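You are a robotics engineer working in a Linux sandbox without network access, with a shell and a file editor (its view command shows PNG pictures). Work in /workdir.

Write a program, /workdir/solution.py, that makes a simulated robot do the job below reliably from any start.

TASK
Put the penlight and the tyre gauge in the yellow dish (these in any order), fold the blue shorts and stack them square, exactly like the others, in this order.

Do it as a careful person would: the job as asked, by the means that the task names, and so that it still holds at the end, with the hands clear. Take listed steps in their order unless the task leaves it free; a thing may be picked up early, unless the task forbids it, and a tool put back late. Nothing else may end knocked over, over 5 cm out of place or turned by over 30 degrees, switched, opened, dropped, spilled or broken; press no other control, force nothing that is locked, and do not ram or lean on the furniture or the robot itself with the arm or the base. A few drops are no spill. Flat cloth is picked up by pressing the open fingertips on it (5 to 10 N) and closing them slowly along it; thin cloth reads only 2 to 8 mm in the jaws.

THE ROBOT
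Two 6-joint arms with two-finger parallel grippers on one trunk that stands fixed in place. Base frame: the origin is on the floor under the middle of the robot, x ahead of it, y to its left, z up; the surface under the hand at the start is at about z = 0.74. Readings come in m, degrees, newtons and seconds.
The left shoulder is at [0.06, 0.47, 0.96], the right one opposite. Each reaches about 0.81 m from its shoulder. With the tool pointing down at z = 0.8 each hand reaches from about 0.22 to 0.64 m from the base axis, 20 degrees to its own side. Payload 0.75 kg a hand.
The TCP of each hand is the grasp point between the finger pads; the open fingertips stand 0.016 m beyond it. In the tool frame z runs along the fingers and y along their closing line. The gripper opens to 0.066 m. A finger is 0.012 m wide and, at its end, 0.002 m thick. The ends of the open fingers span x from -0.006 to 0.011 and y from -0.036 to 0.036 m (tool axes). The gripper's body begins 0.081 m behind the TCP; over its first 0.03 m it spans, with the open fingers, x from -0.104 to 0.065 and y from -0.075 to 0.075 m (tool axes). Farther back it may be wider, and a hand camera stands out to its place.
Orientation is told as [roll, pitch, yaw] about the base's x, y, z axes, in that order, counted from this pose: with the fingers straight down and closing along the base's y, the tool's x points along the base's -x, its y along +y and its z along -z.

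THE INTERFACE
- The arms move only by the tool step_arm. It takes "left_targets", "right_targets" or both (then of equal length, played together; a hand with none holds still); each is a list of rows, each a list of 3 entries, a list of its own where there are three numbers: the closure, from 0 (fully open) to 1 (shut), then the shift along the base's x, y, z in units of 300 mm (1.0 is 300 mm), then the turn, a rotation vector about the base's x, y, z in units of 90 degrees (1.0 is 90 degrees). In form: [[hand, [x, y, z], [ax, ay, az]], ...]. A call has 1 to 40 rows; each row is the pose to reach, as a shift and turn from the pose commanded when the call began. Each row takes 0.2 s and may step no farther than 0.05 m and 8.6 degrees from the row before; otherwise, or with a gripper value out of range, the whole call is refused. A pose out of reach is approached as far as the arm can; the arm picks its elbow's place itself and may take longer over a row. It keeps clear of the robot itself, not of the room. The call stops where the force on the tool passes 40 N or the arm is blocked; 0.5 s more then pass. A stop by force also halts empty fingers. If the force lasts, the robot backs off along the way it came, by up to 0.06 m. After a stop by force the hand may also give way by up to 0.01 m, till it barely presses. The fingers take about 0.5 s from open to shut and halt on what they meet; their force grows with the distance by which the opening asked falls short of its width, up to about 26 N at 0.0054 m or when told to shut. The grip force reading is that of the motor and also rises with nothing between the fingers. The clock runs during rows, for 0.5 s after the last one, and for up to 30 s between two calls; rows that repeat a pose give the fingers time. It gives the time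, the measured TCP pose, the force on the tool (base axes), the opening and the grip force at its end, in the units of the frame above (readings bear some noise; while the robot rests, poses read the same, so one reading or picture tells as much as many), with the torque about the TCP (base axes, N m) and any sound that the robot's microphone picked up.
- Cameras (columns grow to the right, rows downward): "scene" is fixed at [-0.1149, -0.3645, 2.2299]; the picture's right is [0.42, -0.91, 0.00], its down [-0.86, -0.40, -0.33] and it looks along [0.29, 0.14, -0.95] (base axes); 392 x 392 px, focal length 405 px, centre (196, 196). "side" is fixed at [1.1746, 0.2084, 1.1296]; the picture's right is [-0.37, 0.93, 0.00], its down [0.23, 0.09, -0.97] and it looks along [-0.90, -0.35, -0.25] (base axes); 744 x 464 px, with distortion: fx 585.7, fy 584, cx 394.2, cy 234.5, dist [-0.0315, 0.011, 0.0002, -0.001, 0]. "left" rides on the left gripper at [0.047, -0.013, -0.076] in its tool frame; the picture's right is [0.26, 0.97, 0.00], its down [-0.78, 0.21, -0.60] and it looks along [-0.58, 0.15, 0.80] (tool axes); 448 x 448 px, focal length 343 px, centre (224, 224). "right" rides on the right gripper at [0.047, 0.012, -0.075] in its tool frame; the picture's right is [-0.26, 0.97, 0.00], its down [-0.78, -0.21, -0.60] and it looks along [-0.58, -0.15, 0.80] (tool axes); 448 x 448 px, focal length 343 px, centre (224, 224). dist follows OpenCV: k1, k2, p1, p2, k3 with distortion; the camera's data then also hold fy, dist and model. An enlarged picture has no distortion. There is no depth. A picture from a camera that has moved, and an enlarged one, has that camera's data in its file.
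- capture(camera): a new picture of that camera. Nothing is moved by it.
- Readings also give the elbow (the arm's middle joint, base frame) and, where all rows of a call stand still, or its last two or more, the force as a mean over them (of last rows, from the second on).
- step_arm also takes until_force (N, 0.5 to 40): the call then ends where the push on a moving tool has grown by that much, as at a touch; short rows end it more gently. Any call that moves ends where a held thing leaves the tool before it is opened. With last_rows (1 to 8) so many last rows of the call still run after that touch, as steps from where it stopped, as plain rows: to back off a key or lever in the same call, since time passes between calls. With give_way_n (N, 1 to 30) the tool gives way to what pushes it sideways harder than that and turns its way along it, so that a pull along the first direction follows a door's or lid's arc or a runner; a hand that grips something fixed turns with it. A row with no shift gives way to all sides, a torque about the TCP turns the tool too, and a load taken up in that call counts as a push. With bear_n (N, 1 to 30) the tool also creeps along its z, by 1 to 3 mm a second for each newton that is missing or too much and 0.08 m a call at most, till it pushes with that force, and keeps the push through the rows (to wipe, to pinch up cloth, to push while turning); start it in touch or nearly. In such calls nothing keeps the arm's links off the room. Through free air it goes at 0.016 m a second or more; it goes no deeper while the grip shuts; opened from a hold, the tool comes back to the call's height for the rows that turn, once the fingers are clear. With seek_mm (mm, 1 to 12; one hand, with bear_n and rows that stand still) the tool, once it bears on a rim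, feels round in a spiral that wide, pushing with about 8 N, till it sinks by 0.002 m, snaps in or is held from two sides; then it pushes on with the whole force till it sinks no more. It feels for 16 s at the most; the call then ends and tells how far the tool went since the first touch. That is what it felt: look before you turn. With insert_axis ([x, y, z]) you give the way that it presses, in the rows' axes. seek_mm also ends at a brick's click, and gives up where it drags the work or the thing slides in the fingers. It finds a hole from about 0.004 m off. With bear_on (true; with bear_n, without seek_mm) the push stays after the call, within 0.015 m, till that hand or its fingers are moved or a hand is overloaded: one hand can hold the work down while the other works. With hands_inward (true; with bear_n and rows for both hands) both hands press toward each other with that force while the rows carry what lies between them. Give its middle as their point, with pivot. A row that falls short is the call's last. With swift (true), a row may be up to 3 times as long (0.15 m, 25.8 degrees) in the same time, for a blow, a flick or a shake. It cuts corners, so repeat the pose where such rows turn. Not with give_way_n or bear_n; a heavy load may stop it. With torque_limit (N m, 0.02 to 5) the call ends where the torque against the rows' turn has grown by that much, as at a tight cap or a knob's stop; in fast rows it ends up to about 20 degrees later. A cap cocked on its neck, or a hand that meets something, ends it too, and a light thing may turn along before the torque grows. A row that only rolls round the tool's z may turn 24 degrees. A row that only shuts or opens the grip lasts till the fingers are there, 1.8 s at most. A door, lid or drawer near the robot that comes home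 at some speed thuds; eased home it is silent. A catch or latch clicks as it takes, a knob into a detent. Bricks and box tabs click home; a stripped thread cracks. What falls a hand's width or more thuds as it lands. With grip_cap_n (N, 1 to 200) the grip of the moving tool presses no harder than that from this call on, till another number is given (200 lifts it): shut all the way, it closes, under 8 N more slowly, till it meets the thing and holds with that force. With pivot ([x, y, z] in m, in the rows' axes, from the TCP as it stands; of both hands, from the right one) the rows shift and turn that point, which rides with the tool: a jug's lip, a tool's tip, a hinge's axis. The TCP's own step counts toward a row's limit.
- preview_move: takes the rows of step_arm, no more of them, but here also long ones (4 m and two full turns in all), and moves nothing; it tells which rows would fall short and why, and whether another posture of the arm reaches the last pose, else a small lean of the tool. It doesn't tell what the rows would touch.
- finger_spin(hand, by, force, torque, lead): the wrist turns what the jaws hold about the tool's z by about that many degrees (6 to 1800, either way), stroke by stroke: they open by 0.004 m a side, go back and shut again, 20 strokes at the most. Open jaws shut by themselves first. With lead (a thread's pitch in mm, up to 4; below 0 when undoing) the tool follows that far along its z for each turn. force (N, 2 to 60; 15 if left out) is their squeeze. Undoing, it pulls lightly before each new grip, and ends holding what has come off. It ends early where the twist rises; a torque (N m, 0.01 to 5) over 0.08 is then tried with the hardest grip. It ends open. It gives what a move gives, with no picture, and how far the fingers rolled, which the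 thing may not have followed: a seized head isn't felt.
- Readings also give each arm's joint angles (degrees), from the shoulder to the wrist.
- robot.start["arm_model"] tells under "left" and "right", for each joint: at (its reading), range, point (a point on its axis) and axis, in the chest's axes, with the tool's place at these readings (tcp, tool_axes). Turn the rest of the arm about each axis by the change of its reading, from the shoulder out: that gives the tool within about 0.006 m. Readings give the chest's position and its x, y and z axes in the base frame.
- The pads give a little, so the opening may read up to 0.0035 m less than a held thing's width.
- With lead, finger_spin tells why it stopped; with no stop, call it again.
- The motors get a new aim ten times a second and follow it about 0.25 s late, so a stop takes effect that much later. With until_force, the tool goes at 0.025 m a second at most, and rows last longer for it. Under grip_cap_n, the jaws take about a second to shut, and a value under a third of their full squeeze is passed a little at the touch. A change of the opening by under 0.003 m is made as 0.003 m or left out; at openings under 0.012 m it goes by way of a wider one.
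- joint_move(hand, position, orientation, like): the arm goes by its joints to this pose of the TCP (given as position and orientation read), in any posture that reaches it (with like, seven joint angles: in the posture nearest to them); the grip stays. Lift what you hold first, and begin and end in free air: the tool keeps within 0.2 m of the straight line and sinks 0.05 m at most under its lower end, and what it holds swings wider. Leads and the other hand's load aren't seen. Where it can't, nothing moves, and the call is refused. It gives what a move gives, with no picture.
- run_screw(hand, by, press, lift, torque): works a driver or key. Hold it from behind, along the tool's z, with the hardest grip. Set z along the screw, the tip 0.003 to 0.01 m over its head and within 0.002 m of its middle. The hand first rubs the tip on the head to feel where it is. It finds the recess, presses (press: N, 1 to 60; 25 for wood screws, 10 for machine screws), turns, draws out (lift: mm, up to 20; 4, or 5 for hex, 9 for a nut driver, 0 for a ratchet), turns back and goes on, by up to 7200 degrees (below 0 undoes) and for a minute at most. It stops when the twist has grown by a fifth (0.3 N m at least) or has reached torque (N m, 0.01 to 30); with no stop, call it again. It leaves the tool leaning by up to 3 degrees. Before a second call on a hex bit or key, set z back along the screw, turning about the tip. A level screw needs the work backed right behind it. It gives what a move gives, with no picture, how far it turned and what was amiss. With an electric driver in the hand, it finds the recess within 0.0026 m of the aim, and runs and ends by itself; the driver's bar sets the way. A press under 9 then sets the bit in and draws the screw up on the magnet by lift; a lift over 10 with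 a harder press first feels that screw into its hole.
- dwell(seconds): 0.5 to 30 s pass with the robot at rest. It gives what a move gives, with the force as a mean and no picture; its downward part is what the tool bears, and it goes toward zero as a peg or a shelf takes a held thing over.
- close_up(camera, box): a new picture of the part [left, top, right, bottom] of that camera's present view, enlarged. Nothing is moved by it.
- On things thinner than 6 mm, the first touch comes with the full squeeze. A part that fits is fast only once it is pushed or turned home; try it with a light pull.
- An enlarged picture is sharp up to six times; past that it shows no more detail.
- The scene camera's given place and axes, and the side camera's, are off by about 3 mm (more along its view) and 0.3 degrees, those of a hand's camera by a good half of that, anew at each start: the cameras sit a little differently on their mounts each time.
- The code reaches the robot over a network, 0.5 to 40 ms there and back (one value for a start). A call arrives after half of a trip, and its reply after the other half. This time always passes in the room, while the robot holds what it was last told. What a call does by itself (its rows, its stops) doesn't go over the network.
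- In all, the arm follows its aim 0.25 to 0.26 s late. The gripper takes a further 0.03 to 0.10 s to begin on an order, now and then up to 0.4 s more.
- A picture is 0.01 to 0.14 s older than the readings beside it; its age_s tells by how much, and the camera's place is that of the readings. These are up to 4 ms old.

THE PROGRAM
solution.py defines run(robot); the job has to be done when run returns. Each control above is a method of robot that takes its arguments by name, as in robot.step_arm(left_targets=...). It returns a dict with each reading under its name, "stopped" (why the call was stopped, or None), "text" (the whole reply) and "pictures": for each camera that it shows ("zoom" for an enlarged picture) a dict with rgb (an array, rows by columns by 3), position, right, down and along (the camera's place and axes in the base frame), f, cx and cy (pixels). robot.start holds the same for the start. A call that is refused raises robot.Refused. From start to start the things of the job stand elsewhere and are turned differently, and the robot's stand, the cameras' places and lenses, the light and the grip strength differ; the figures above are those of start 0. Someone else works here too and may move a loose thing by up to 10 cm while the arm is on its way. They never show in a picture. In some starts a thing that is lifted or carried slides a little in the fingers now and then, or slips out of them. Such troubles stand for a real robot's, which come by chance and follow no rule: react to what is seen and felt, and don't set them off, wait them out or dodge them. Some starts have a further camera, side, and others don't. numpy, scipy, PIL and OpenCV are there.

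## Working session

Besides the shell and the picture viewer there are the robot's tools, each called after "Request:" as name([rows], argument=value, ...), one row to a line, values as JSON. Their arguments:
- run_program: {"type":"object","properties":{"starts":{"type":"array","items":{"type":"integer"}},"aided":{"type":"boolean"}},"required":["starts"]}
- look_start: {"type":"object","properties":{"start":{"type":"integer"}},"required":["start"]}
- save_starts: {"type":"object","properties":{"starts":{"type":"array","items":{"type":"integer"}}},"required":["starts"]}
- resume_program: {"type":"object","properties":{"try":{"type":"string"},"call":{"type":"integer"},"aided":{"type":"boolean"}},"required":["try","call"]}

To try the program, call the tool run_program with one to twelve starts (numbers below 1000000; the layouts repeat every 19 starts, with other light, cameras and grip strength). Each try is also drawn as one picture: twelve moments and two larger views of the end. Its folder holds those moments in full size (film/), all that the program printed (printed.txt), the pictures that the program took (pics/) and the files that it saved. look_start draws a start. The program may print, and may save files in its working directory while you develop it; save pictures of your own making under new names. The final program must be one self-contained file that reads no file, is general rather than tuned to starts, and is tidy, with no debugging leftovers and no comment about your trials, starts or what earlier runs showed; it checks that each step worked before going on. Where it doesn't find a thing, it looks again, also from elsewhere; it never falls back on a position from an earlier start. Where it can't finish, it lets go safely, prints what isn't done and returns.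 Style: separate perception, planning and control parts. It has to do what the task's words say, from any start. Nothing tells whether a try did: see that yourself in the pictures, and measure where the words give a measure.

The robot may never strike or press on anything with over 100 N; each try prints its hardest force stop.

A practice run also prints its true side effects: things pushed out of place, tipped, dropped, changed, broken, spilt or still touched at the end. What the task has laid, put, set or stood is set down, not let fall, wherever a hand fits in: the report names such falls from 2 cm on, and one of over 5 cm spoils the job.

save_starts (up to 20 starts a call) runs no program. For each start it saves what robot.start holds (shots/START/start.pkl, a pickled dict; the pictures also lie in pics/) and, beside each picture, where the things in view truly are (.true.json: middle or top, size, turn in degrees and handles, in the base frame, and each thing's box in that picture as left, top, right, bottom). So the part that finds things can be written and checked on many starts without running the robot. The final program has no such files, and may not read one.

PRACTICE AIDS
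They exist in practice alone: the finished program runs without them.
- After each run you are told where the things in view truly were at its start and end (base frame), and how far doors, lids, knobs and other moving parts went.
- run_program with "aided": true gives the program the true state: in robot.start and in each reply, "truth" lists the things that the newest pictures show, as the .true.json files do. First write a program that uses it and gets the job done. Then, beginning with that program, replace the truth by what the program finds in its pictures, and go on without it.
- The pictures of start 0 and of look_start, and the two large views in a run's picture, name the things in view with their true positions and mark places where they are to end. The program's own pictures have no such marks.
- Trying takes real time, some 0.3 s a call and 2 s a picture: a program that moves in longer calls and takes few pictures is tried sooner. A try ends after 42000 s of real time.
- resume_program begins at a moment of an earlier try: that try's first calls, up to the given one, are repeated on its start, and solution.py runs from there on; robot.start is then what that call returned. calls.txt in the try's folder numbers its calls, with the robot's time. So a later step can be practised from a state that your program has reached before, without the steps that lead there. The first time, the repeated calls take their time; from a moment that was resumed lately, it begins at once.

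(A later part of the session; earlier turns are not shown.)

```bash
cd /workdir && wc -l src/*.py && cat dev/final.sh && cat src/e_job.py
```

```text
   322 src/a_geometry.py
   316 src/a_plans.py
   271 src/b_perception.py
   168 src/b_qcloth.py
   386 src/c_control.py
   259 src/d_things.py
   487 src/d_tshorts.py
   134 src/e_job.py
  2343 total
#!/bin/bash
cd /workdir; cat src/a_geometry.py src/a_plans.py src/b_*.py src/c_control.py src/d_*.py src/e_job.py > solution.py; python3 -m py_compile solution.py


# ----------------------------------------------------------------------------
# The job as a whole
# ----------------------------------------------------------------------------

class Job:
    """Does the steps in their order, and leaves the pile and the tray where they were."""

    FOLDING_TRIES = 20
    PATIENCE = 2600.0

    def __init__(self, robot):
        self.workplace = Workplace(robot)
        self.tidier = Tidier(self.workplace)
        self.spreader = Spreader(self.workplace)
        self.folder = Folder(self.workplace)
        self.tray_home = self.workplace.look_at_tray().frame
        self.pile_home = self.workplace.look_at_pile()
        self.pile_fetched = False
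        self.stacked = False

    def steps(self):
        return [
            ("the penlight is not in the dish", lambda: self.tidier.put_in_dish("penlight", "tyre gauge")),
            ("the tyre gauge is not in the dish", lambda: self.tidier.put_in_dish("tyre gauge", "penlight")),
            ("the shorts are not folded and stacked", self.fold_and_stack),
            ("the pile is not back in its place", self.return_pile),
            ("the tray is not back in its place", self.return_tray),
            ("the dish does not hold both things at the end", self.check_dish),
        ]

    def attempt(self, step):
        """Does a step, and gives the reason if it fails."""
        try:
            step()
        except (Setback, self.workplace.arms.robot.Refused) as failure:
            return str(failure)
        except (ValueError, IndexError):
            return "a picture does not show what it should"
        return None

    def fold_and_stack(self):
        workplace = self.workplace
        self.tidier.slide_tray(tray_aside(workplace.table, workplace.look_at_tray()))
        dish = workplace.look_for("dish")
        aside, stacking = pile_aside(workplace.table, workplace.look_at_pile(), dish), stacking_place(workplace.table, dish)
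        self.tidier.slide_pile(aside, 0.03)
        for tries_left in reversed(range(self.FOLDING_TRIES)):
            reason = self.attempt(self.fold) or self.attempt(lambda: self.stack(stacking))
            if reason is None:
                return
            last = not tries_left or self.out_of_patience()
            if self.pile_fetched and not (last and self.stacked):
                self.make_room(aside)
            if last:
                self.spreader.put_down()
                raise Setback(reason)

    def fold(self):
        self.spreader.take_waistband()
        self.folder.halve(self.folder.lay_flat())
        self.folder.fold_across()

    def stack(self, stacking):
        """Brings the pile to where both hands reach over it, and lays the folded shorts on it till they lie square."""
        folder = self.folder
        pack, hold = folder.set_aside(stacking)
        self.pile_fetched = True
        self.workplace.look_at_pile()
        self.tidier.slide_pile(stacking, 0.02)
        holds = folder.lay_on_pile(pack, hold)
        self.stacked = True
        for lays_left in reversed(range(3)):
            shift = folder.correction(pack)
            if shift is None:
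                return
            if lays_left:
                holds = folder.lay_again(holds, shift)
        raise Setback("the shorts do not lie square on the pile")

    def out_of_patience(self):
        return self.workplace.arms.readings["clock"] > self.PATIENCE

    def make_room(self, aside):
        """Parts the shorts from the pile, and moves the pile out of their way again."""
        if self.workplace.loose_corner is None:
            self.spreader.take_off_pile()
        else:
            self.workplace.hands.leave_lying()
        self.stacked = False
        self.workplace.look_at_pile()
        self.tidier.slide_pile(aside, 0.03)
        self.pile_fetched = False

    def return_pile(self):
        self.workplace.look_at_pile()
        if self.stacked:
            self.tidier.push_stack(self.pile_home)
        else:
            self.tidier.slide_pile(self.pile_home, 0.025)

    def return_tray(self):
        if not self.stacked and not touches(self.workplace.tray, self.workplace.find_shorts(), 0.0):
            raise Setback("the shorts lie in its way")
        self.tidier.slide_tray(self.tray_home)

    def check_dish(self):
        self.tidier.put_in_dish("penlight", "tyre gauge")
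        self.tidier.put_in_dish("tyre gauge", "penlight")

    def clear_hands(self):
        """Sets down whatever is still held, and takes the hands away."""
        arms, hands = self.workplace.arms, self.workplace.hands
        for hand in HANDS:
            if arms.aim[hand].closure > 0.94:
                if arms.opening(hand) > EMPTY:
                    point = hands.fingertips(hand)
                    arms.shift({hand: (self.workplace.ground(point) + 0.02 - point[2]) * UP}, step=0.03)
                hands.let_go(hand, 0.02)
        arms.park()


def run(robot):
    try:
        job = Job(robot)
    except (Setback, robot.Refused) as failure:
        print(f"Nothing is done: {failure}.")
        return
    for shortcoming, step in job.steps():
        reason = job.attempt(step)
        job.attempt(job.clear_hands)
        if reason:
            print(f"Not done: {shortcoming} ({reason}).")
```

```bash
cd /workdir && cat src/d_things.py
```

```text
# ----------------------------------------------------------------------------
# The job: finding things, and the rigid ones
# ----------------------------------------------------------------------------

class Workplace:
    """The robot at the table, and where things were last seen."""

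    def __init__(self, robot):
        self.arms = Arms(robot)
        self.hands = Hands(self.arms)
        self.arms.park()
        self.cameras = Cameras(robot, self.arms)
        self.survey = self.cameras.overview()
        self.top, self.warmth = table_patch(self.survey)
        xs, ys = self.survey.points[self.top].T
        near = np.percentile(xs, 0.2) + 0.005
        self.table = Table(near, left=np.percentile(ys, 99.8), right=np.percentile(ys, 0.2), front=max(near + 0.025, 0.26))
        self.last_seen = {}
        self.tray = None
        self.pile = None
        self.loose_corner = None

    def on_table(self, view):
        return self.survey.sample(self.top, view.behind(self.survey.z))

    def look_for(self, name):
        """Finds a small thing, first where it was last and then all over the table."""
        patch = largest_patch(self.survey.coloured(LOOKS[name].colour) & self.top)
        hint = self.last_seen.get(name, self.survey.points[patch].mean(axis=0) if patch.any() else None)
        tiles = [(self.table.near + x, self.table.left - y) for x in (0.2, 0.55) for y in (0.3, 0.7, 1.1)]
        looks = [(self.look_from_above, hint, 0.16), (self.look_by_hand, hint, 0.2)] if hint is not None else []
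        looks += [(look, tile, 0.3) for look in (self.look_from_above, self.look_by_hand) for tile in tiles]
        for look, centre, half in looks:
            box = look(name, centre, half)
            if box:
                self.last_seen[name] = box.frame.origin
                return box
        raise Setback(f"the {name} is not to be seen")

    def look_from_above(self, name, centre, half):
        self.arms.park()
        view = self.cameras.top_view(centre, half, TABLE + LOOKS[name].height)
        return find_thing(view, name, self.on_table(view))

    def look_by_hand(self, name, centre, half):
        view = self.view_by_hand(centre, half, TABLE + LOOKS[name].height)
        return find_thing(view, name, self.on_table(view))

    def view_by_hand(self, centre, half, z):
        hand = "left" if centre[1] > 0 else "right"
        position = at((np.clip(centre[0], 0.28, 0.42), centre[1]), TABLE + 0.12 + half)
        self.arms.park([other for other in HANDS if other != hand])
        self.arms.travel({hand: Goal(position, tool_axes(0.0, 18.0, 180.0), 0.0)})
        return self.cameras.hand_view(hand, centre, half, z, half / 150)

    def look_at_tray(self):
        """Finds the tray: where it is expected, or else as the largest grey patch on the left."""
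        self.arms.park()
        for search in (self.tray is None, True):
            if search:
                view = self.cameras.overview()
                grey = view.grown(self.top & view.seen & (view.warmth() < 0.6 * self.warmth), -0.04)
                grey = largest_patch(grey & (view.points[..., 1] > self.table.left - 0.6))
                if not grey.any():
                    continue
            centre = view.points[grey].mean(axis=0) if search else self.tray.frame.origin
            view = self.cameras.top_view(centre, 0.27, TABLE + TRAY_HEIGHT)
            box = find_tray(view, self.warmth, self.on_table(view), self.tray)
            if box:
                self.tray = box
                return box
        raise Setback("the tray is not to be seen")

    def look_at_pile(self, expected=None):
        """Finds the pile: where it is expected, or else as the largest blue patch that is not in the tray."""
        self.arms.park()
        expected = expected or self.pile
        if expected:
            centre = expected.world(PILE_MIDDLE)
        else:
            view = self.cameras.overview()
            patch = largest_patch(view.coloured("blue") & self.top & ~view.within(self.tray.frame.origin, 0.22))
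            if view.area(patch) < 0.02:
                raise Setback("the pile is not to be seen")
            centre = view.points[patch].mean(axis=0)
        view = self.cameras.top_view(centre, 0.27, PILE_TOP)
        mask = largest_patch(view.coloured("blue") & view.grown(self.on_table(view), 0.06) & view.within(centre, 0.26))
        face = view.top_face(mask, PILE_TOP - TABLE - 0.01)
        angle = expected.angle if expected else 0.0
        frame, misfit = fit_garment(view, face, FOLDED, (angle - 20, angle, angle + 20))
        if misfit > 0.02:
            raise Setback("the pile is not to be seen")
        self.pile, self.pile_view, self.pile_mask = frame, view, mask
        return frame

    def ground(self, point):
        return PILE_TOP if self.pile_view.sample(self.pile_mask, point) else TABLE

    def beside_pile(self, view):
        """What shows of the shorts in a scene view; against the pile they do not."""
        pile = self.pile_view.sample(self.pile_view.grown(self.pile_mask, 0.004), view.behind(self.pile_view.z))
        return view.coloured("blue") & ~pile

    def look_at_shorts(self, centre, half=0.33, z=TABLE + 0.01, cell=0.002):
        self.arms.park()
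        view = self.cameras.top_view(centre, half, z, cell)
        cloth = largest_patch(self.beside_pile(view) & view.grown(self.on_table(view), 0.01))
        if view.area(cloth) < 0.01:
            raise Setback("the shorts are not where they should be")
        return view, cloth

    def find_shorts(self):
        """The middle of the shorts, wherever they lie on the table."""
        self.arms.park()
        for _ in range(2):
            view = self.cameras.overview()
            cloth = largest_patch(view.grown(self.beside_pile(view) & self.top, -0.01))
            if view.area(cloth) > 0.004:
                return view.points[cloth].mean(axis=0)
        raise Setback("the shorts are not to be seen")


class Tidier:
    """Puts the small things in the dish and shifts the tray."""

    def __init__(self, workplace):
        self.workplace = workplace
        self.arms, self.hands, self.cameras = workplace.arms, workplace.hands, workplace.cameras

    def put_in_dish(self, name, other):
        """Works on until the thing is seen in the dish; the left hand passes on what the right cannot reach."""
        for _ in range(8):
            thing, dish, neighbour = map(self.workplace.look_for, (name, "dish", other))
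            if lies_in(thing, dish):
                return
            hand = picking_hand(thing)
            if thing.frame.origin[0] < PLATFORM_EDGE + 0.055:
                self.hands.push(hand, *raking(thing.frame.origin), tips_first=False)
            elif self.pick_up(hand, name, thing.frame):
                relay = relay_place(self.workplace.table, self.workplace.tray, neighbour)
                if hand == "left":
                    self.set_down(hand, relay)
                else:
                    self.lay_in(name, dish, place_in_dish(dish, neighbour), relay)
            self.workplace.last_seen[name] = self.arms.position(hand)[:2]
        raise Setback(f"the {name} does not get into the dish")

    def pick_up(self, hand, name, frame):
        ground = self.workplace.ground(frame.origin)
        for _ in range(3):
            self.hands.hover({hand: Pinch(at(frame.origin, ground), frame.angle + 90, 0.052, 45)}, height=0.06, setback=0.025)
            seen = find_thing(self.cameras.hand_view(hand, frame.origin, 0.16, ground + LOOKS[name].height), name)
            if seen is None:
                return False
            moved = distance(seen.frame.origin, frame.origin) > 0.022 or abs(wrapped(seen.frame.angle - frame.angle, 180)) > 12
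            frame = seen.frame
            if not moved:
                break
        if not moved and self.hands.lower(hand, at(frame.origin, ground)) < 0.012:
            self.hands.shut([hand])
            if self.hands.holds_thing(hand):
                self.arms.shift({hand: 0.05 * UP}, step=0.025)
                if self.hands.holds_thing(hand):
                    return True
        self.hands.let_go(hand)
        return False

    def carry(self, hand, frame, rise=0.0):
        """Carries the held thing low over the table to a place, and tells whether it is still held."""
        arms, point = self.arms, at(frame.origin, TABLE + 0.045 + rise)
        axes, cost = pinch_options(hand, point, frame.angle + 90, 0, tilt=tilt_of(arms.axes(hand)))
        axes = arms.orient({hand: point}, {hand: (axes, cost + 0.06 * angle_between(axes, arms.axes(hand)))})[hand]
        goal = Goal(point - FINGERTIP * axes[:, 2], axes)
        points = way_past(self.workplace.tray, arms.aim[hand].position, goal.position)
        poses = poses_along(hand, arms.aim[hand], goal, points, TABLE + 0.05 + rise + FINGERTIP)
        if arms.move(*({hand: pose} for pose in poses)) and self.hands.holds_thing(hand):
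            return True
        if self.hands.holds_thing(hand):
            self.hands.lower(hand, at(arms.position(hand), TABLE + 0.004))
        self.hands.let_go(hand)
        return False

    def set_down(self, hand, frame):
        if self.carry(hand, frame):
            self.hands.lower(hand, at(frame.origin, TABLE + 0.003))
            self.hands.let_go(hand, 0.025)

    def carry_to_dish(self, name, frame):
        """Carries the held thing low over the dish; higher over its rim only if it has swung down in the fingers."""
        before = self.cameras.held_patch("right", name)
        if not self.carry("right", Frame(frame.origin + (0, 0.13), frame.angle)):
            return False
        rise = 0.03 * (likeness(before, self.cameras.held_patch("right", name)) < 0.7)
        self.arms.shift({"right": rise * UP})
        return self.carry("right", frame, rise)

    def lay_in(self, name, dish, offset, relay):
        """Lays the held thing in the dish, or back on the table if the dish has gone."""
        for _ in range(3):
            if not self.carry_to_dish(name, Frame(dish.frame.world(offset), dish.frame.angle)):
                return
            view = self.cameras.hand_view("right", dish.frame.origin, 0.15, TABLE + LOOKS["dish"].height, 0.0015, True)
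            frame = refind_dish(view, dish)
            if frame is None:
                break
            along, across = dish.frame.local(frame.origin)
            if abs(along) < 0.045 and abs(across) < 0.02:
                self.hands.lower("right", at(dish.frame.world(offset + (0, across)), TABLE + 0.009))
                return self.hands.let_go("right")
            dish = dish._replace(frame=frame)
        self.set_down("right", relay)

    def slide_tray(self, goal):
        """Slides the tray to a place by one of its walls."""
        arms, hands = self.arms, self.hands
        for attempt in range(5):
            tray = self.workplace.look_at_tray()
            if distance(tray.frame.origin, goal.origin) < 0.02 + 0.005 * attempt and abs(tray.frame.angle - goal.angle) < 18:
                return
            hold, line = tray_hold(tray, goal)
            wall = at(tray.frame.world(hold), TABLE + TRAY_HEIGHT - 0.018)
            hands.hover({"left": Pinch(wall, tray.frame.angle + line, 0.036 + 0.007 * attempt, 0)}, height=0.06)
            if hands.lower("left", wall) < 0.01:
                hands.shut(["left"])
                if arms.opening("left") > EMPTY:
                    hands.slide("left", at(goal.world(hold) - wall[:2], 0.003), goal.angle - tray.frame.angle)
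                    self.workplace.tray = tray._replace(frame=goal)
            hands.let_go("left", 0.025)
        raise Setback("the tray does not slide to its place")

    def slide_pile(self, goal, tolerance):
        """Drags the pile to a place with a fingertip, for as long as that brings it closer."""
        workplace, dish = self.workplace, self.workplace.look_for("dish")
        for _ in range(7):
            offset = pile_offset(workplace.pile, goal)
            if offset < tolerance:
                return
            self.hands.drag("right", [at(point, PILE_TOP) for point in plan_drag(workplace.pile, goal, dish)])
            if pile_offset(workplace.look_at_pile(goal), goal) > offset - 0.004 and lies_near(workplace.pile, goal, 0.04, 20):
                return
        if not lies_near(workplace.pile, goal, 0.04, 25):
            raise Setback("the pile does not slide to its place")

    def push_stack(self, goal):
        """Pushes the pile by its sides, which leaves what lies on top alone, and learns where they touch the fingers."""
        workplace, dish, play = self.workplace, self.workplace.look_for("dish"), {}
        for _ in range(16):
            push = plan_push(workplace.pile, goal, dish)
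            if push is None:
                break
            end = push.start + (push.length + play.get(push.side, -0.008)) * push.way
            reached = self.hands.push(push.hand, at(push.start - PUSH_RUN_UP * push.way, PUSH_HEIGHT), at(end, PUSH_HEIGHT))
            pile = workplace.look_at_pile(Frame(workplace.pile.origin + push.length * push.way, workplace.pile.angle))
            moved = (pile.world(push.hold) - push.start) @ push.way
            play[push.side] = np.clip((reached[:2] - push.start) @ push.way - moved, -0.02, 0.02)
        if not lies_near(workplace.pile, goal, 0.04, 25):
            raise Setback("the pile does not get back to its place")
```

```bash
cd /workdir && cat src/d_tshorts.py
```

```text
# ----------------------------------------------------------------------------
# The job: the shorts
# ----------------------------------------------------------------------------

WIDE_HOLD = {"left": -20, "right": 20}
TWO_LAYERS = 0.00315


class Spreader:
    """Gets the shorts from a heap, or from a fold gone wrong, to a hold on both ends of their waistband."""

    def __init__(self, workplace):
        self.workplace = workplace
        self.arms, self.hands, self.cameras = workplace.arms, workplace.hands, workplace.cameras
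        self.front = workplace.table.front

    def take_waistband(self):
        """Hands the shorts on by their farthest corners till they trail from both legs, and then takes the waistband."""
        hands = self.hands
        for _ in range(6):
            self.take_first_corner()
            newest = self.take_lowest_corner()
            by_legs, corner = self.draw_out()
            if corner:
                aside = TRAIL.local(corner.point)[1]
                newest = newest if aside * SIDE[newest] > 0.1 else OTHER[newest]
                hands.release([newest])
                self.pinch_tip(newest, corner)
                by_legs, _ = self.draw_out()
            if by_legs and self.take_waist_ends(self.draw_in()):
                return
            if hands.both_hold():
                self.hand_over(newest)
        raise Setback("the waistband is not found")

    def gather(self):
        """Leaves the cloth in one hand at most, and tells which."""
        arms, hands = self.arms, self.hands
        holding = list(filter(hands.holds_cloth, HANDS))
        if len(holding) == 2:
            self.hand_over("left")
        for hand in HANDS:
            if hand not in holding and not arms.is_parked(hand):
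                hands.release([hand])
        arms.park()
        return holding[0] if holding else None

    def hand_over(self, keeper):
        """Lets the cloth hang from one hand, and frees the other where the cloth has little way to swing."""
        other, span, x = OTHER[keeper], self.hands.span(), self.front + 0.09
        self.arms.carry({**reaching(keeper, (x, 0.09 * SIDE[keeper], TABLE + 0.6), 80),
                         **reaching(other, (x, (0.2 * span + 0.04) * SIDE[other], TABLE + 0.6 - 0.65 * span), 0)})
        self.arms.set_closure([other], closure_for(0.045), hold=2)
        self.arms.park([other])

    def take_anywhere(self, hand, point, ground):
        point = at(point, ground + 0.007)
        self.hands.hover({hand: Pinch(point, 0.0, 0.045, 90)}, height=0.08)
        if not self.hands.snatch(hand, point):
            raise Setback("the shorts are not caught")

    def pick_up(self):
        """Takes the loose shorts near their edge with the hand that reaches them better, and tells which."""
        view, cloth = self.workplace.look_at_shorts(self.workplace.find_shorts(), 0.4)
        points = view.points[view.grown(cloth, -0.025) & (view.points[..., 0] > self.front)]
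        hand, point = min(((hand, point) for hand in HANDS for point in points[::20]),
                          key=lambda choice: abs(distance(choice[1], SHOULDER[choice[0]]) - 0.45))
        self.take_anywhere(hand, point, TABLE)
        return hand

    def raise_clear(self, hand):
        """Lifts the cloth straight up from where the hand holds it, and on till it hangs free."""
        arms = self.arms
        start = arms.position(hand)
        arms.carry({hand: (at(start, max(start[2], TABLE + 0.36)), yaw_of(arms.aim[hand].axes))})
        self.hands.tighten([hand])
        arms.carry(reaching(hand, (0.5, (0.25 if hand == "left" else -0.1), TABLE + 0.65), 60))

    def correction(self, hand, corner, say=0.5):
        """The say that a hovering hand's own camera has in where a corner lies."""
        seen = tip_near(self.cameras.hand_view(hand, corner, 0.07, TABLE + 0.01), corner)
        return say * at(seen.point - corner, 0) if seen else np.zeros(3)

    def pinch_tip(self, hand, tip):
        """Pinches a corner, after each miss a little deeper, or else takes the hand away."""
        for inset, say in ((0.017, 0.5), (0.021, 1.0), (0.03, 0.7)):
            point = at(tip.point + inset * tip.inward, TABLE + 0.004)
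            try:
                self.hands.hover({hand: Pinch(point, heading(tip.inward) + 35 * SIDE[hand], 0.045, 40)}, height=0.05)
            except Setback:
                break
            if self.hands.snatch(hand, point + self.correction(hand, tip.point, say)):
                return
            self.hands.release([hand])
        self.arms.park([hand])

    # The first corner

    def take_first_corner(self):
        """Takes a corner of the shorts with the left hand, if it is known where one lies."""
        corner, self.workplace.loose_corner = self.workplace.loose_corner, None
        if corner is not None:
            self.take_corner_from_table(corner)
        elif not self.gather() and touches(self.workplace.tray, self.workplace.find_shorts(), 0.0):
            any(map(self.take_corner_from_tray, (False, True)))

    def take_corner_from_table(self, expected):
        """Pinches the outermost corner so narrowly that another stays out, should it lie beneath."""
        hands, inset = self.hands, 0.017
        hands.leave_lying()
        for thickest in (0.0046, 0.0046, 0.007):
            view, cloth = self.workplace.look_at_shorts(expected.origin, 0.2, cell=0.0015)
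            tip = outermost_tip(cloth_tips(view, cloth, view.seen, 0.016), expected)
            if tip is None or touches(self.workplace.tray, tip.point, 0.01):
                break
            point = at(tip.point + inset * tip.inward, TABLE + 0.004)
            hands.hover({"left": Pinch(point, expected.angle + 90, 0.02 + inset, 40, (0.0,))}, height=0.05)
            caught = hands.snatch("left", point + self.correction("left", tip.point))
            if caught and self.arms.opening("left") < thickest:
                break
            inset += -0.006 if caught else 0.007
            hands.leave_lying()

    def take_corner_from_tray(self, by_hand):
        tray, z = self.workplace.look_at_tray(), TABLE + 0.012
        view = self.cameras.top_view(tray.frame.origin, 0.2, z, 0.0012)
        wall = tray.frame.world([(-0.1, tray.width / 2), (0, tray.width / 2)])
        if by_hand or not view.sample(view.framed, wall).all():
            view = self.workplace.view_by_hand(wall.mean(axis=0), 0.15, z)
        tips = cloth_tips(view, largest_patch(view.coloured("blue")), view.seen, 0.014)
        if not tips:
            return False
        corner = max(tips, key=lambda tip: tray.frame.local(tip.point) @ (-0.35, 1)).point
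        inset = 0.026 * unit(tray.frame.world((0.02, 0.01)) - corner)
        self.hands.hover({"left": Pinch(at(corner + inset, z - 0.005), tray.frame.angle + 90, 0.045, 10)}, height=0.05)
        seen = tip_near(self.cameras.hand_view("left", corner, 0.07, z), corner)
        if seen and not self.hands.snatch("left", at(seen.point + inset, z - 0.005)):
            self.hands.release(["left"])
        return self.hands.holds_cloth("left")

    # From corner to corner

    def take_lowest_corner(self):
        """Lets the shorts hang from one hand, tries to take their lowest corner with the other, and names that one."""
        holder = self.gather() or self.pick_up()
        if self.arms.position(holder)[2] < TABLE + 0.5:
            self.raise_clear(holder)
        tail = self.draw_out_tail(holder)
        if tail:
            self.pinch_tip(OTHER[holder], tail)
        else:
            self.put_down()
        return OTHER[holder]

    def spreads_wide(self):
        """Lifts both pinches, and tells whether the cloth lets them part wider than the shorts are long."""
        frame = Frame(np.array([self.front + 0.12, 0.0]), 0.0)
        self.arms.carry(*two_handed(frame, self.hands.span() / 2, [(0, 0.42)], WIDE_HOLD))
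        self.hands.tighten(HANDS)
        return self.hands.stretch(0.6) > 0.55 and self.hands.both_hold()

    def brush(self, holder, x, height, twist):
        """Sweeps the hanging shorts sideways over the table, and gives the end that trails or None."""
        side = SIDE[holder]
        start = -side * leftmost_reach(x, 0.585 if height > 0.5 else 0.63)
        self.arms.carry(reaching(holder, (x, start, TABLE + height + 0.18), 100, twist), hold=4)
        self.arms.carry(reaching(holder, (x, 0.3 * side, TABLE + height), 70, twist), step=0.035)
        view = self.cameras.top_view((x, 0.03 * side), 0.23, TABLE + 0.005, 0.0015)
        beneath = self.workplace.on_table(view) & (np.abs(view.points[..., 0] - x) < 0.13)
        return farthest_tip(view, self.workplace.beside_pile(view) & beneath, (0.0, -side))

    def draw_out_tail(self, holder):
        """Brushes the shorts ever lower till their lowest corner trails, and anew while that is folded under; gives it or None."""
        x, height, twists = max(0.36, self.workplace.table.near + 0.1), 0.55, [0, 45, -45, 0]
        while height > 0.1 and self.hands.holds_cloth(holder):
            tail = self.brush(holder, x, height, twists[0])
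            if tail and tail.point[0] < self.front:
                x = min(x + 0.07, 0.51)
            elif tail and SIDE[holder] * tail.point[1] < 0.12 and distance(tail.point, SHOULDER[OTHER[holder]]) < 0.685:
                twists.pop(0)
                if tail.sharpness > 0.655 or not twists:
                    return tail
                continue
            height -= 0.08
        return None

    def trail(self, stations, ground):
        self.hands.lay(two_handed(TRAIL, TRAIL_HALF_SPAN, stations, WIDE_HOLD, ground))

    def look_at_trail(self):
        return self.workplace.look_at_shorts(TRAIL.world((0.5, 0.02)), 0.38, cell=0.0015)

    def draw_out(self):
        """Draws the shorts away from the robot by two far corners; tells whether these are the legs', or else what trails."""
        if not (self.hands.both_hold() and self.spreads_wide()):
            return False, None
        self.trail(drawing_out(self.workplace.table), TABLE + 0.02)
        view, cloth = self.look_at_trail()
        if trails_broadly(view, cloth):
            return True, None
        if view.points[cloth][:, 0].min() < self.front + 0.01:
            self.trail([(TRAIL_END, 0.22), (TRAIL_END, 0.04)], TABLE + 0.02)
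            view, cloth = self.look_at_trail()
        return False, trailing_corner(view, cloth, self.front)

    def draw_in(self):
        """Draws the shorts towards the robot by their legs, lets go and gives the waistband's ends or None."""
        self.trail(drawing_in(self.workplace.table), TABLE)
        hold = self.hands.fingertips("left")
        self.hands.release(HANDS)
        ends = waistband_ends(*self.look_at_trail())
        if ends is None:
            self.workplace.loose_corner = Frame(hold[:2] + (0, 0.02), -90.0)
        return ends

    def take_waist_ends(self, ends):
        """Pinches the waistband across both side seams and lifts it; tells whether it hangs taut between the hands."""
        if ends is None:
            return False
        hands, angle = self.hands, frame_between(ends).angle
        inward = {hand: -SIDE[hand] * left_of(direction(angle)) for hand in HANDS}
        points = {hand: at(ends[hand] + 0.006 * inward[hand] - 0.02 * direction(angle), TABLE + 0.004) for hand in HANDS}
        hands.hover({hand: Pinch(points[hand], angle + 90, 0.04, 10) for hand in HANDS}, height=0.05)
        points = {hand: points[hand] + self.correction(hand, ends[hand]) for hand in HANDS}
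        if not hands.pinch(points, 0.002, {hand: 0.008 * inward[hand] for hand in HANDS}) and not hands.both_hold():
            return False
        self.arms.carry({hand: ((0.46, 0.15 * SIDE[hand], TABLE + 0.56), WIDE_HOLD[hand]) for hand in HANDS})
        hands.tighten(HANDS)
        return 0.3 < hands.stretch(0.395) < 0.385 and hands.both_hold()

    # Out of the way

    def take_off_pile(self):
        """Moves the shorts from the pile's top, or from near it, to the left, and keeps hold of them."""
        if self.gather() == "right":
            self.put_down()
        if not self.hands.holds_cloth("left"):
            try:
                self.take_anywhere("left", self.workplace.find_shorts(), TABLE)
            except Setback:
                self.take_anywhere("left", self.workplace.pile.world((0.09, -0.07)), PILE_TOP)
        self.raise_clear("left")
        self.arms.carry(*(reaching("left", (self.front + 0.16, y, TABLE + height), lean)
                          for y, height, lean in ((0.22, 0.6, 60), (0.3, 0.05, 0))))

    def put_down(self):
        """Lays what is held in the middle of the table, well away from its edge."""
        hand = self.gather()
        if hand:
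            self.raise_clear(hand)
            if self.arms.carry(*(reaching(hand, (self.front + ahead, y * SIDE[hand], TABLE + height), lean)
                                 for ahead, y, height, lean in ((0.14, 0.05, 0.6, 80), (0.24, 0.12, 0.05, 0)))):
                self.hands.release([hand])


class Folder:
    """Lays the shorts out from their waistband, folds them twice and stacks them."""

    def __init__(self, workplace):
        self.workplace = workplace
        self.arms, self.hands, self.cameras = workplace.arms, workplace.hands, workplace.cameras
        self.near, self.front = workplace.table.near, workplace.table.front

    def note_corner(self, frame, point, way):
        """Remembers where an end of the waistband lies and which way it runs, in case the folding has to begin anew."""
        self.workplace.loose_corner = Frame(frame.world(point), frame.angle + way)

    # Folding lengthwise

    def look_at_hems(self):
        view, cloth = self.workplace.look_at_shorts((self.front + 0.2, FOLDING_LINE), z=TABLE + 0.005)
        return view, cloth, inner_hem_corners(view, cloth, Frame(np.array([self.front + 0.05, FOLDING_LINE]), 180.0))

    def lay_flat(self):
        """Draws the shorts out on the table till their legs end side by side; gives the frame between the waistband's ends."""
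        frame, half = Frame(np.array([0.0, FOLDING_LINE]), 0.0), self.hands.span() / 2
        edge, room = self.near + 0.01, room_ahead(frame, half, FAR_REACH - 0.015)
        for again in range(3):
            if again:
                self.arms.carry(*two_handed(frame, half, [(0.55, LENGTH + 0.1)], WIDE_HOLD))
            self.hands.lay(two_handed(frame, half, outward_lay(edge, room), WIDE_HOLD))
            corners = self.look_at_hems()[2]
            if corners is None or corners[:, 0].mean() > 0.42 + 0.01 * again:
                edge -= 0.015
            elif corners[:, 0].min() < self.near + 0.008:
                edge += 0.015
            elif np.ptp(corners[:, 0]) < 0.035 + 0.01 * again:
                waist = frame_between(self.hands.holds())
                self.hands.release(HANDS)
                self.note_corner(waist, (-0.015, half), -90)
                return waist
        raise Setback("the shorts do not lie flat")

    def hover_at_hems(self, corners, leg):
        """Brings the right hand over the legs' inner corners, closing along their hems as far as its reach allows."""
        point = hem_pinch(corners, leg, DOWN)
        skew = np.clip(np.degrees(np.arctan2(corners[0, 0] - corners[1, 0], 0.06)), -15, 15)
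        line = max(90 + skew, np.interp(distance(point, SHOULDER["right"]), (0.605, 0.685, 0.72), (60, 105, 125)))
        self.hands.hover({"right": Pinch(point, line + 8 * abs(leg), FULL_OPENING, 10)}, 90, 0.06)

    def refind_hems(self, corners, play):
        """Holds the right hand far enough behind the legs' inner corners to see them, and gives them as seen."""
        middle = corners.mean(axis=0)
        place = self.hands.tool_place("right", at(middle + (0.018, 0), TABLE + 0.058))
        room = body_corners(place, self.arms.aim["right"].axes)[:, 0].min() - PLATFORM_EDGE
        self.arms.move({"right": Goal(place - (min(room, 0.035), 0, 0), closure=0.0)})
        return refind_hem_corners(self.cameras.hand_view("right", middle, 0.12, TABLE + 0.005), corners, play)

    def take_hems(self, corners):
        """Pinches the inner corners of both legs together, first closing the gap between them."""
        arms, hands = self.arms, self.hands
        misses, side, former_gap, levelled_for = 0, 1, np.inf, None
        self.hover_at_hems(corners, 0)
        for attempt in range(11):
            corners = self.refind_hems(corners, 0.035 if attempt else 0.06)
            gap = corners[1, 1] - corners[0, 1]
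            if gap > former_gap - 0.005:
                side, levelled_for = -side, None
            leg = side if gap > 0.05 else 0
            level = leg != levelled_for or not hands.reaches("right", hem_pinch(corners, leg, DOWN))
            if level:
                self.hover_at_hems(corners, leg)
            point, former_gap, levelled_for = hem_pinch(corners, leg, arms.axes("right")), gap, leg
            if gap > (0.022 if attempt < 5 or attempt % 2 else 0.045):
                corners = self.close_gap(corners, point, leg, level)
            elif hands.pinch({"right": point}, TWO_LAYERS, lift=0.04, level=level):
                return
            else:
                hands.put_back({"right": point}, {"right": closure_for(0.05)})
                misses, former_gap, levelled_for = misses + 1, np.inf, None
                if misses == 4:
                    break
        raise Setback("the legs' ends are not caught")

    def close_gap(self, corners, point, leg, level):
        """Draws the left leg's end (1), the right one's (-1) or both (0) to the middle; tells where they should be now."""
        arms, hands = self.arms, self.hands
        opening = max(FULL_OPENING + 0.008 - np.ptp(corners[:, 1]), 0.025)
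        hands.press({"right": point}, level=level)
        arms.set_closure(["right"], closure_for(opening))
        arms.settle({"right": hands.tool_place("right", point) + 0.04 * UP}, 0.02)
        return corners + np.outer((min(1 - leg, 1), max(-1 - leg, -1)), (0, (FULL_OPENING - opening) / 2))

    def take_waist_middle(self, edge, angle, pleat):
        """Pinches both layers in the waistband's middle, and lifts a pleat out of the shorts."""
        arms, hands, ahead = self.arms, self.hands, direction(angle)
        point = at(edge - max(0.035, 1.25 * (distance(edge, SHOULDER["left"]) - 0.7)) * ahead, TABLE + 0.004)
        hands.hover({"left": Pinch(point, angle + 90, 0.045, 20)}, 90, height=0.06)
        for again in range(5):
            if hands.pinch({"left": point}, TWO_LAYERS, level=not again):
                hands.tighten(["left"])
                arms.carry({"left": (point + min(0.04 + 0.9 * pleat, 0.15) * UP, yaw_of(arms.aim["left"].axes))}, step=0.03)
                if arms.opening("left") > TWO_LAYERS:
                    return
            # The lower layer lags behind, so the upper one is set back onto it.
            point -= at(0.016 * ahead, 0)
            hands.put_back({"left": point}, {"left": closure_for(0.045)})
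        raise Setback("the waistband's middle is not caught")

    def take_centre_line(self, waist):
        view, cloth, corners = self.look_at_hems()
        if corners is None:
            raise Setback("the shorts do not lie flat")
        edge = edge_point(view, cloth, waist, (-0.08, 0), 0, 0.12)
        self.take_waist_middle(edge, waist.angle, max(LENGTH - 0.02 - distance(edge, corners.mean(axis=0)), 0.0))
        self.take_hems(corners)

    def halve(self, waist):
        """Lifts the flat shorts by their centre line and lays them down doubled, across the table."""
        arms, hands = self.arms, self.hands
        self.take_centre_line(waist)
        self.workplace.loose_corner = None
        yaws = {hand: wrapped(yaw_of(arms.aim[hand].axes) + 90) for hand in HANDS}
        lay = Frame(np.array([np.clip(self.near + 0.047, 0.275, 0.372), 0.0]), 0.0)
        arms.carry(*(two_handed(Frame(np.array([x, FOLDING_LINE - 0.02]), angle), half, [(0, height)], yaws)[0]
                     for x, angle, half, height in ((0.43, -70, 0.16, 0.27), (0.45, -35, 0.18, 0.33), (0.5, 0, 0.19, 0.37))))
        half = hands.stretch(0.45) / 2
        hands.lay(two_handed(lay, half, inward_lay(0.285, min(0.455, room_ahead(lay, half, 0.745))), yaws))
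        hands.release(HANDS)
        self.note_corner(lay, (0.17, half + 0.013), 180)

    # Folding across

    def take_cross_fold(self):
        """Pinches all layers of the halved shorts at both ends of the second fold."""
        view, cloth = self.workplace.look_at_shorts((self.front + 0.13, 0.0))
        strip, misfit = measure_strip(view, cloth)
        if misfit > 0.0085:
            raise Setback("the shorts are not halved neatly")
        along, slant = cross_fold({along: strip_edge(view, cloth, strip, along, 1) for along in (0.36, 0.4, 0.44)})
        points = {}
        for hand, inset in (("left", 0.026), ("right", 0.043)):
            across = strip_edge(view, cloth, strip, along, -SIDE[hand]) + SIDE[hand] * inset
            points[hand] = at(strip.world((along + slant * (across - 0.135), across)), TABLE + 0.007)
        line = frame_between(points).angle
        self.hands.hover({hand: Pinch(points[hand], line, FULL_OPENING, 60) for hand in HANDS}, -90, height=0.05)
        deeper = {hand: -0.012 * SIDE[hand] * left_of(direction(line)) for hand in HANDS}
        if not self.hands.pinch(points, 0.004, deeper, lift=0.06, force=18.0, tug=True):
            raise Setback("the cross fold is not caught")

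    def held_line(self):
        """The frame between the hands, half their distance, and their yaws in that frame."""
        frame = frame_between(self.hands.holds())
        return frame, self.hands.span() / 2, {hand: yaw_of(self.arms.aim[hand].axes) - frame.angle for hand in HANDS}

    def fold_across(self):
        """Lifts the halved shorts by the cross fold and lays them down doubled, without letting go."""
        self.take_cross_fold()
        self.workplace.loose_corner = None
        held, half, yaws = self.held_line()
        self.arms.carry(*(two_handed(Frame(held.origin + (ahead, 0), angle), half, [(0, height)], yaws)[0]
                          for ahead, angle, height in ((0, 90, 0.2), (0.015, 75, 0.31), (0.045, 45, 0.33), (0.09, 0, 0.34))))
        half = self.hands.stretch(0.26) / 2
        lay = Frame(np.array([max(self.near + 0.02, 0.3), 0.01]), 0.0)
        self.hands.lay(two_handed(lay, half, inward_lay(0.265, min(0.435, room_ahead(lay, half, 0.745))), yaws))

    def set_aside(self, stacking):
        """Slides the folded shorts to the left, where the left hand keeps its hold, and checks them."""
        _, half, yaws = self.held_line()
        aside = waiting_place(self.workplace.table, stacking, half)
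        self.arms.carry(*two_handed(aside, half, [(0, self.arms.aim["right"].position[2] - TABLE), (0, 0.03)], yaws), step=0.03)
        hold = self.hands.fingertips("right")
        self.hands.release(["right"])
        self.note_corner(aside, (0.225, -0.058), 90)
        return self.check_pack(aside, hold)

    def check_pack(self, aside, hold):
        """The rectangle round the folded shorts, and where the right hand can take them again."""
        view, cloth = self.workplace.look_at_shorts(aside.world((0.1, 0)), 0.26, TABLE + 0.015, 0.0015)
        arm = (view.warmth() < 0.4 * self.workplace.warmth) & ~view.coloured("blue") & self.workplace.on_table(view)
        pack, misfit = measure_pack(view, cloth, view.grown(view.grown(arm, -0.004), 0.006), aside.angle)
        if misfit > 0.012 or not (0.256 < pack.length < 0.3 and 0.292 < pack.width < 0.335):
            raise Setback("the shorts are not folded neatly")
        edge = edge_point(view, cloth, pack.frame, pack.frame.local(hold) + (0.03, 0), 180)
        return pack, edge + 0.016 * direction(pack.frame.angle)

    # Stacking

    def lay_on_pile(self, pack, hold):
        """Lifts the folded shorts by their fold and lays them on the pile; tells where they were let go."""
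        hands, pile = self.hands, self.workplace.pile
        ahead, point = direction(pack.frame.angle), at(hold, TABLE + 0.008)
        left = hands.fingertips("left")
        hands.hover({"right": Pinch(point, pack.frame.angle, 0.056, 35)}, height=0.05)
        if not hands.pinch({"right": point}, 0.0042, {"right": 0.005 * ahead}):
            raise Setback("the folded shorts are not caught")
        self.workplace.loose_corner = None
        goals = {hand: pile.world(STACK.frame.world(pack.frame.local(place) + LAYING_DRIFT))
                 for hand, place in (("left", left), ("right", hold + 0.01 * ahead))}
        held, half, yaws = self.held_line()
        self.arms.carry(*two_handed(held, half, [(0.02, 0.1), (0.05, 0.25), (0.05, 0.34)], yaws))
        self.arms.carry(*two_handed(frame_between(goals), half, [(0.15, 0.37)], yaws))
        return self.lay_hanging(goals, yaws)

    def lay_hanging(self, goals, yaws):
        """Lays the hanging shorts on the pile so that the hands end at their goals; tells where they let go."""
        hands, angle = self.hands, frame_between(goals).angle
        half = hands.stretch(0.26) / 2 - 0.002
        lay = Frame(Frame(goals["left"], angle).world((0, -half)), angle)
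        room = room_ahead(lay, half, 0.745)
        places = two_handed(lay, half, [(min(ahead, room), height) for ahead, height in PILE_LAY], yaws, PILE_TOP + 0.006)
        hands.lay(places)
        self.arms.settle({hand: place[0] for hand, place in places[-1].items()}, 0.005)
        holds = hands.holds()
        hands.release(HANDS)
        return holds

    def correction(self, pack):
        """The shift that the stacked shorts need, or None if they lie square; a small pack may stand out less on one side."""
        self.arms.park()
        pile = self.workplace.pile
        overhang = measure_overhang(self.cameras.top_view(pile.world(PILE_MIDDLE), 0.27, PILE_TOP + 0.006, 0.0015), pile, STACK)
        allowed = np.minimum(0.014, 0.027 + np.array([pack.length - STACK.length, pack.width - STACK.width]))
        return None if (overhang < allowed).all() else turned(0.6 * np.subtract(*overhang.clip(0)), pile.angle)

    def lay_again(self, holds, shift):
        """Peels the stacked shorts off the pile by the places where they were let go, and lays them down shifted."""
        line = frame_between(holds).angle
        points = {hand: at(hold[:2] - 0.008 * direction(line), PILE_TOP + 0.008) for hand, hold in holds.items()}
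        self.hands.hover({hand: Pinch(points[hand], line, 0.056, 35) for hand in HANDS}, height=0.05)
        if not self.hands.pinch(points, 0.0042, {hand: 0.005 * direction(line) for hand in HANDS}):
            raise Setback("the stacked shorts are not caught")
        held, half, yaws = self.held_line()
        self.arms.carry(*two_handed(held, half, PILE_LIFT, yaws, PILE_TOP), step=0.035)
        return self.lay_hanging({hand: hold[:2] + shift for hand, hold in holds.items()}, yaws)
```

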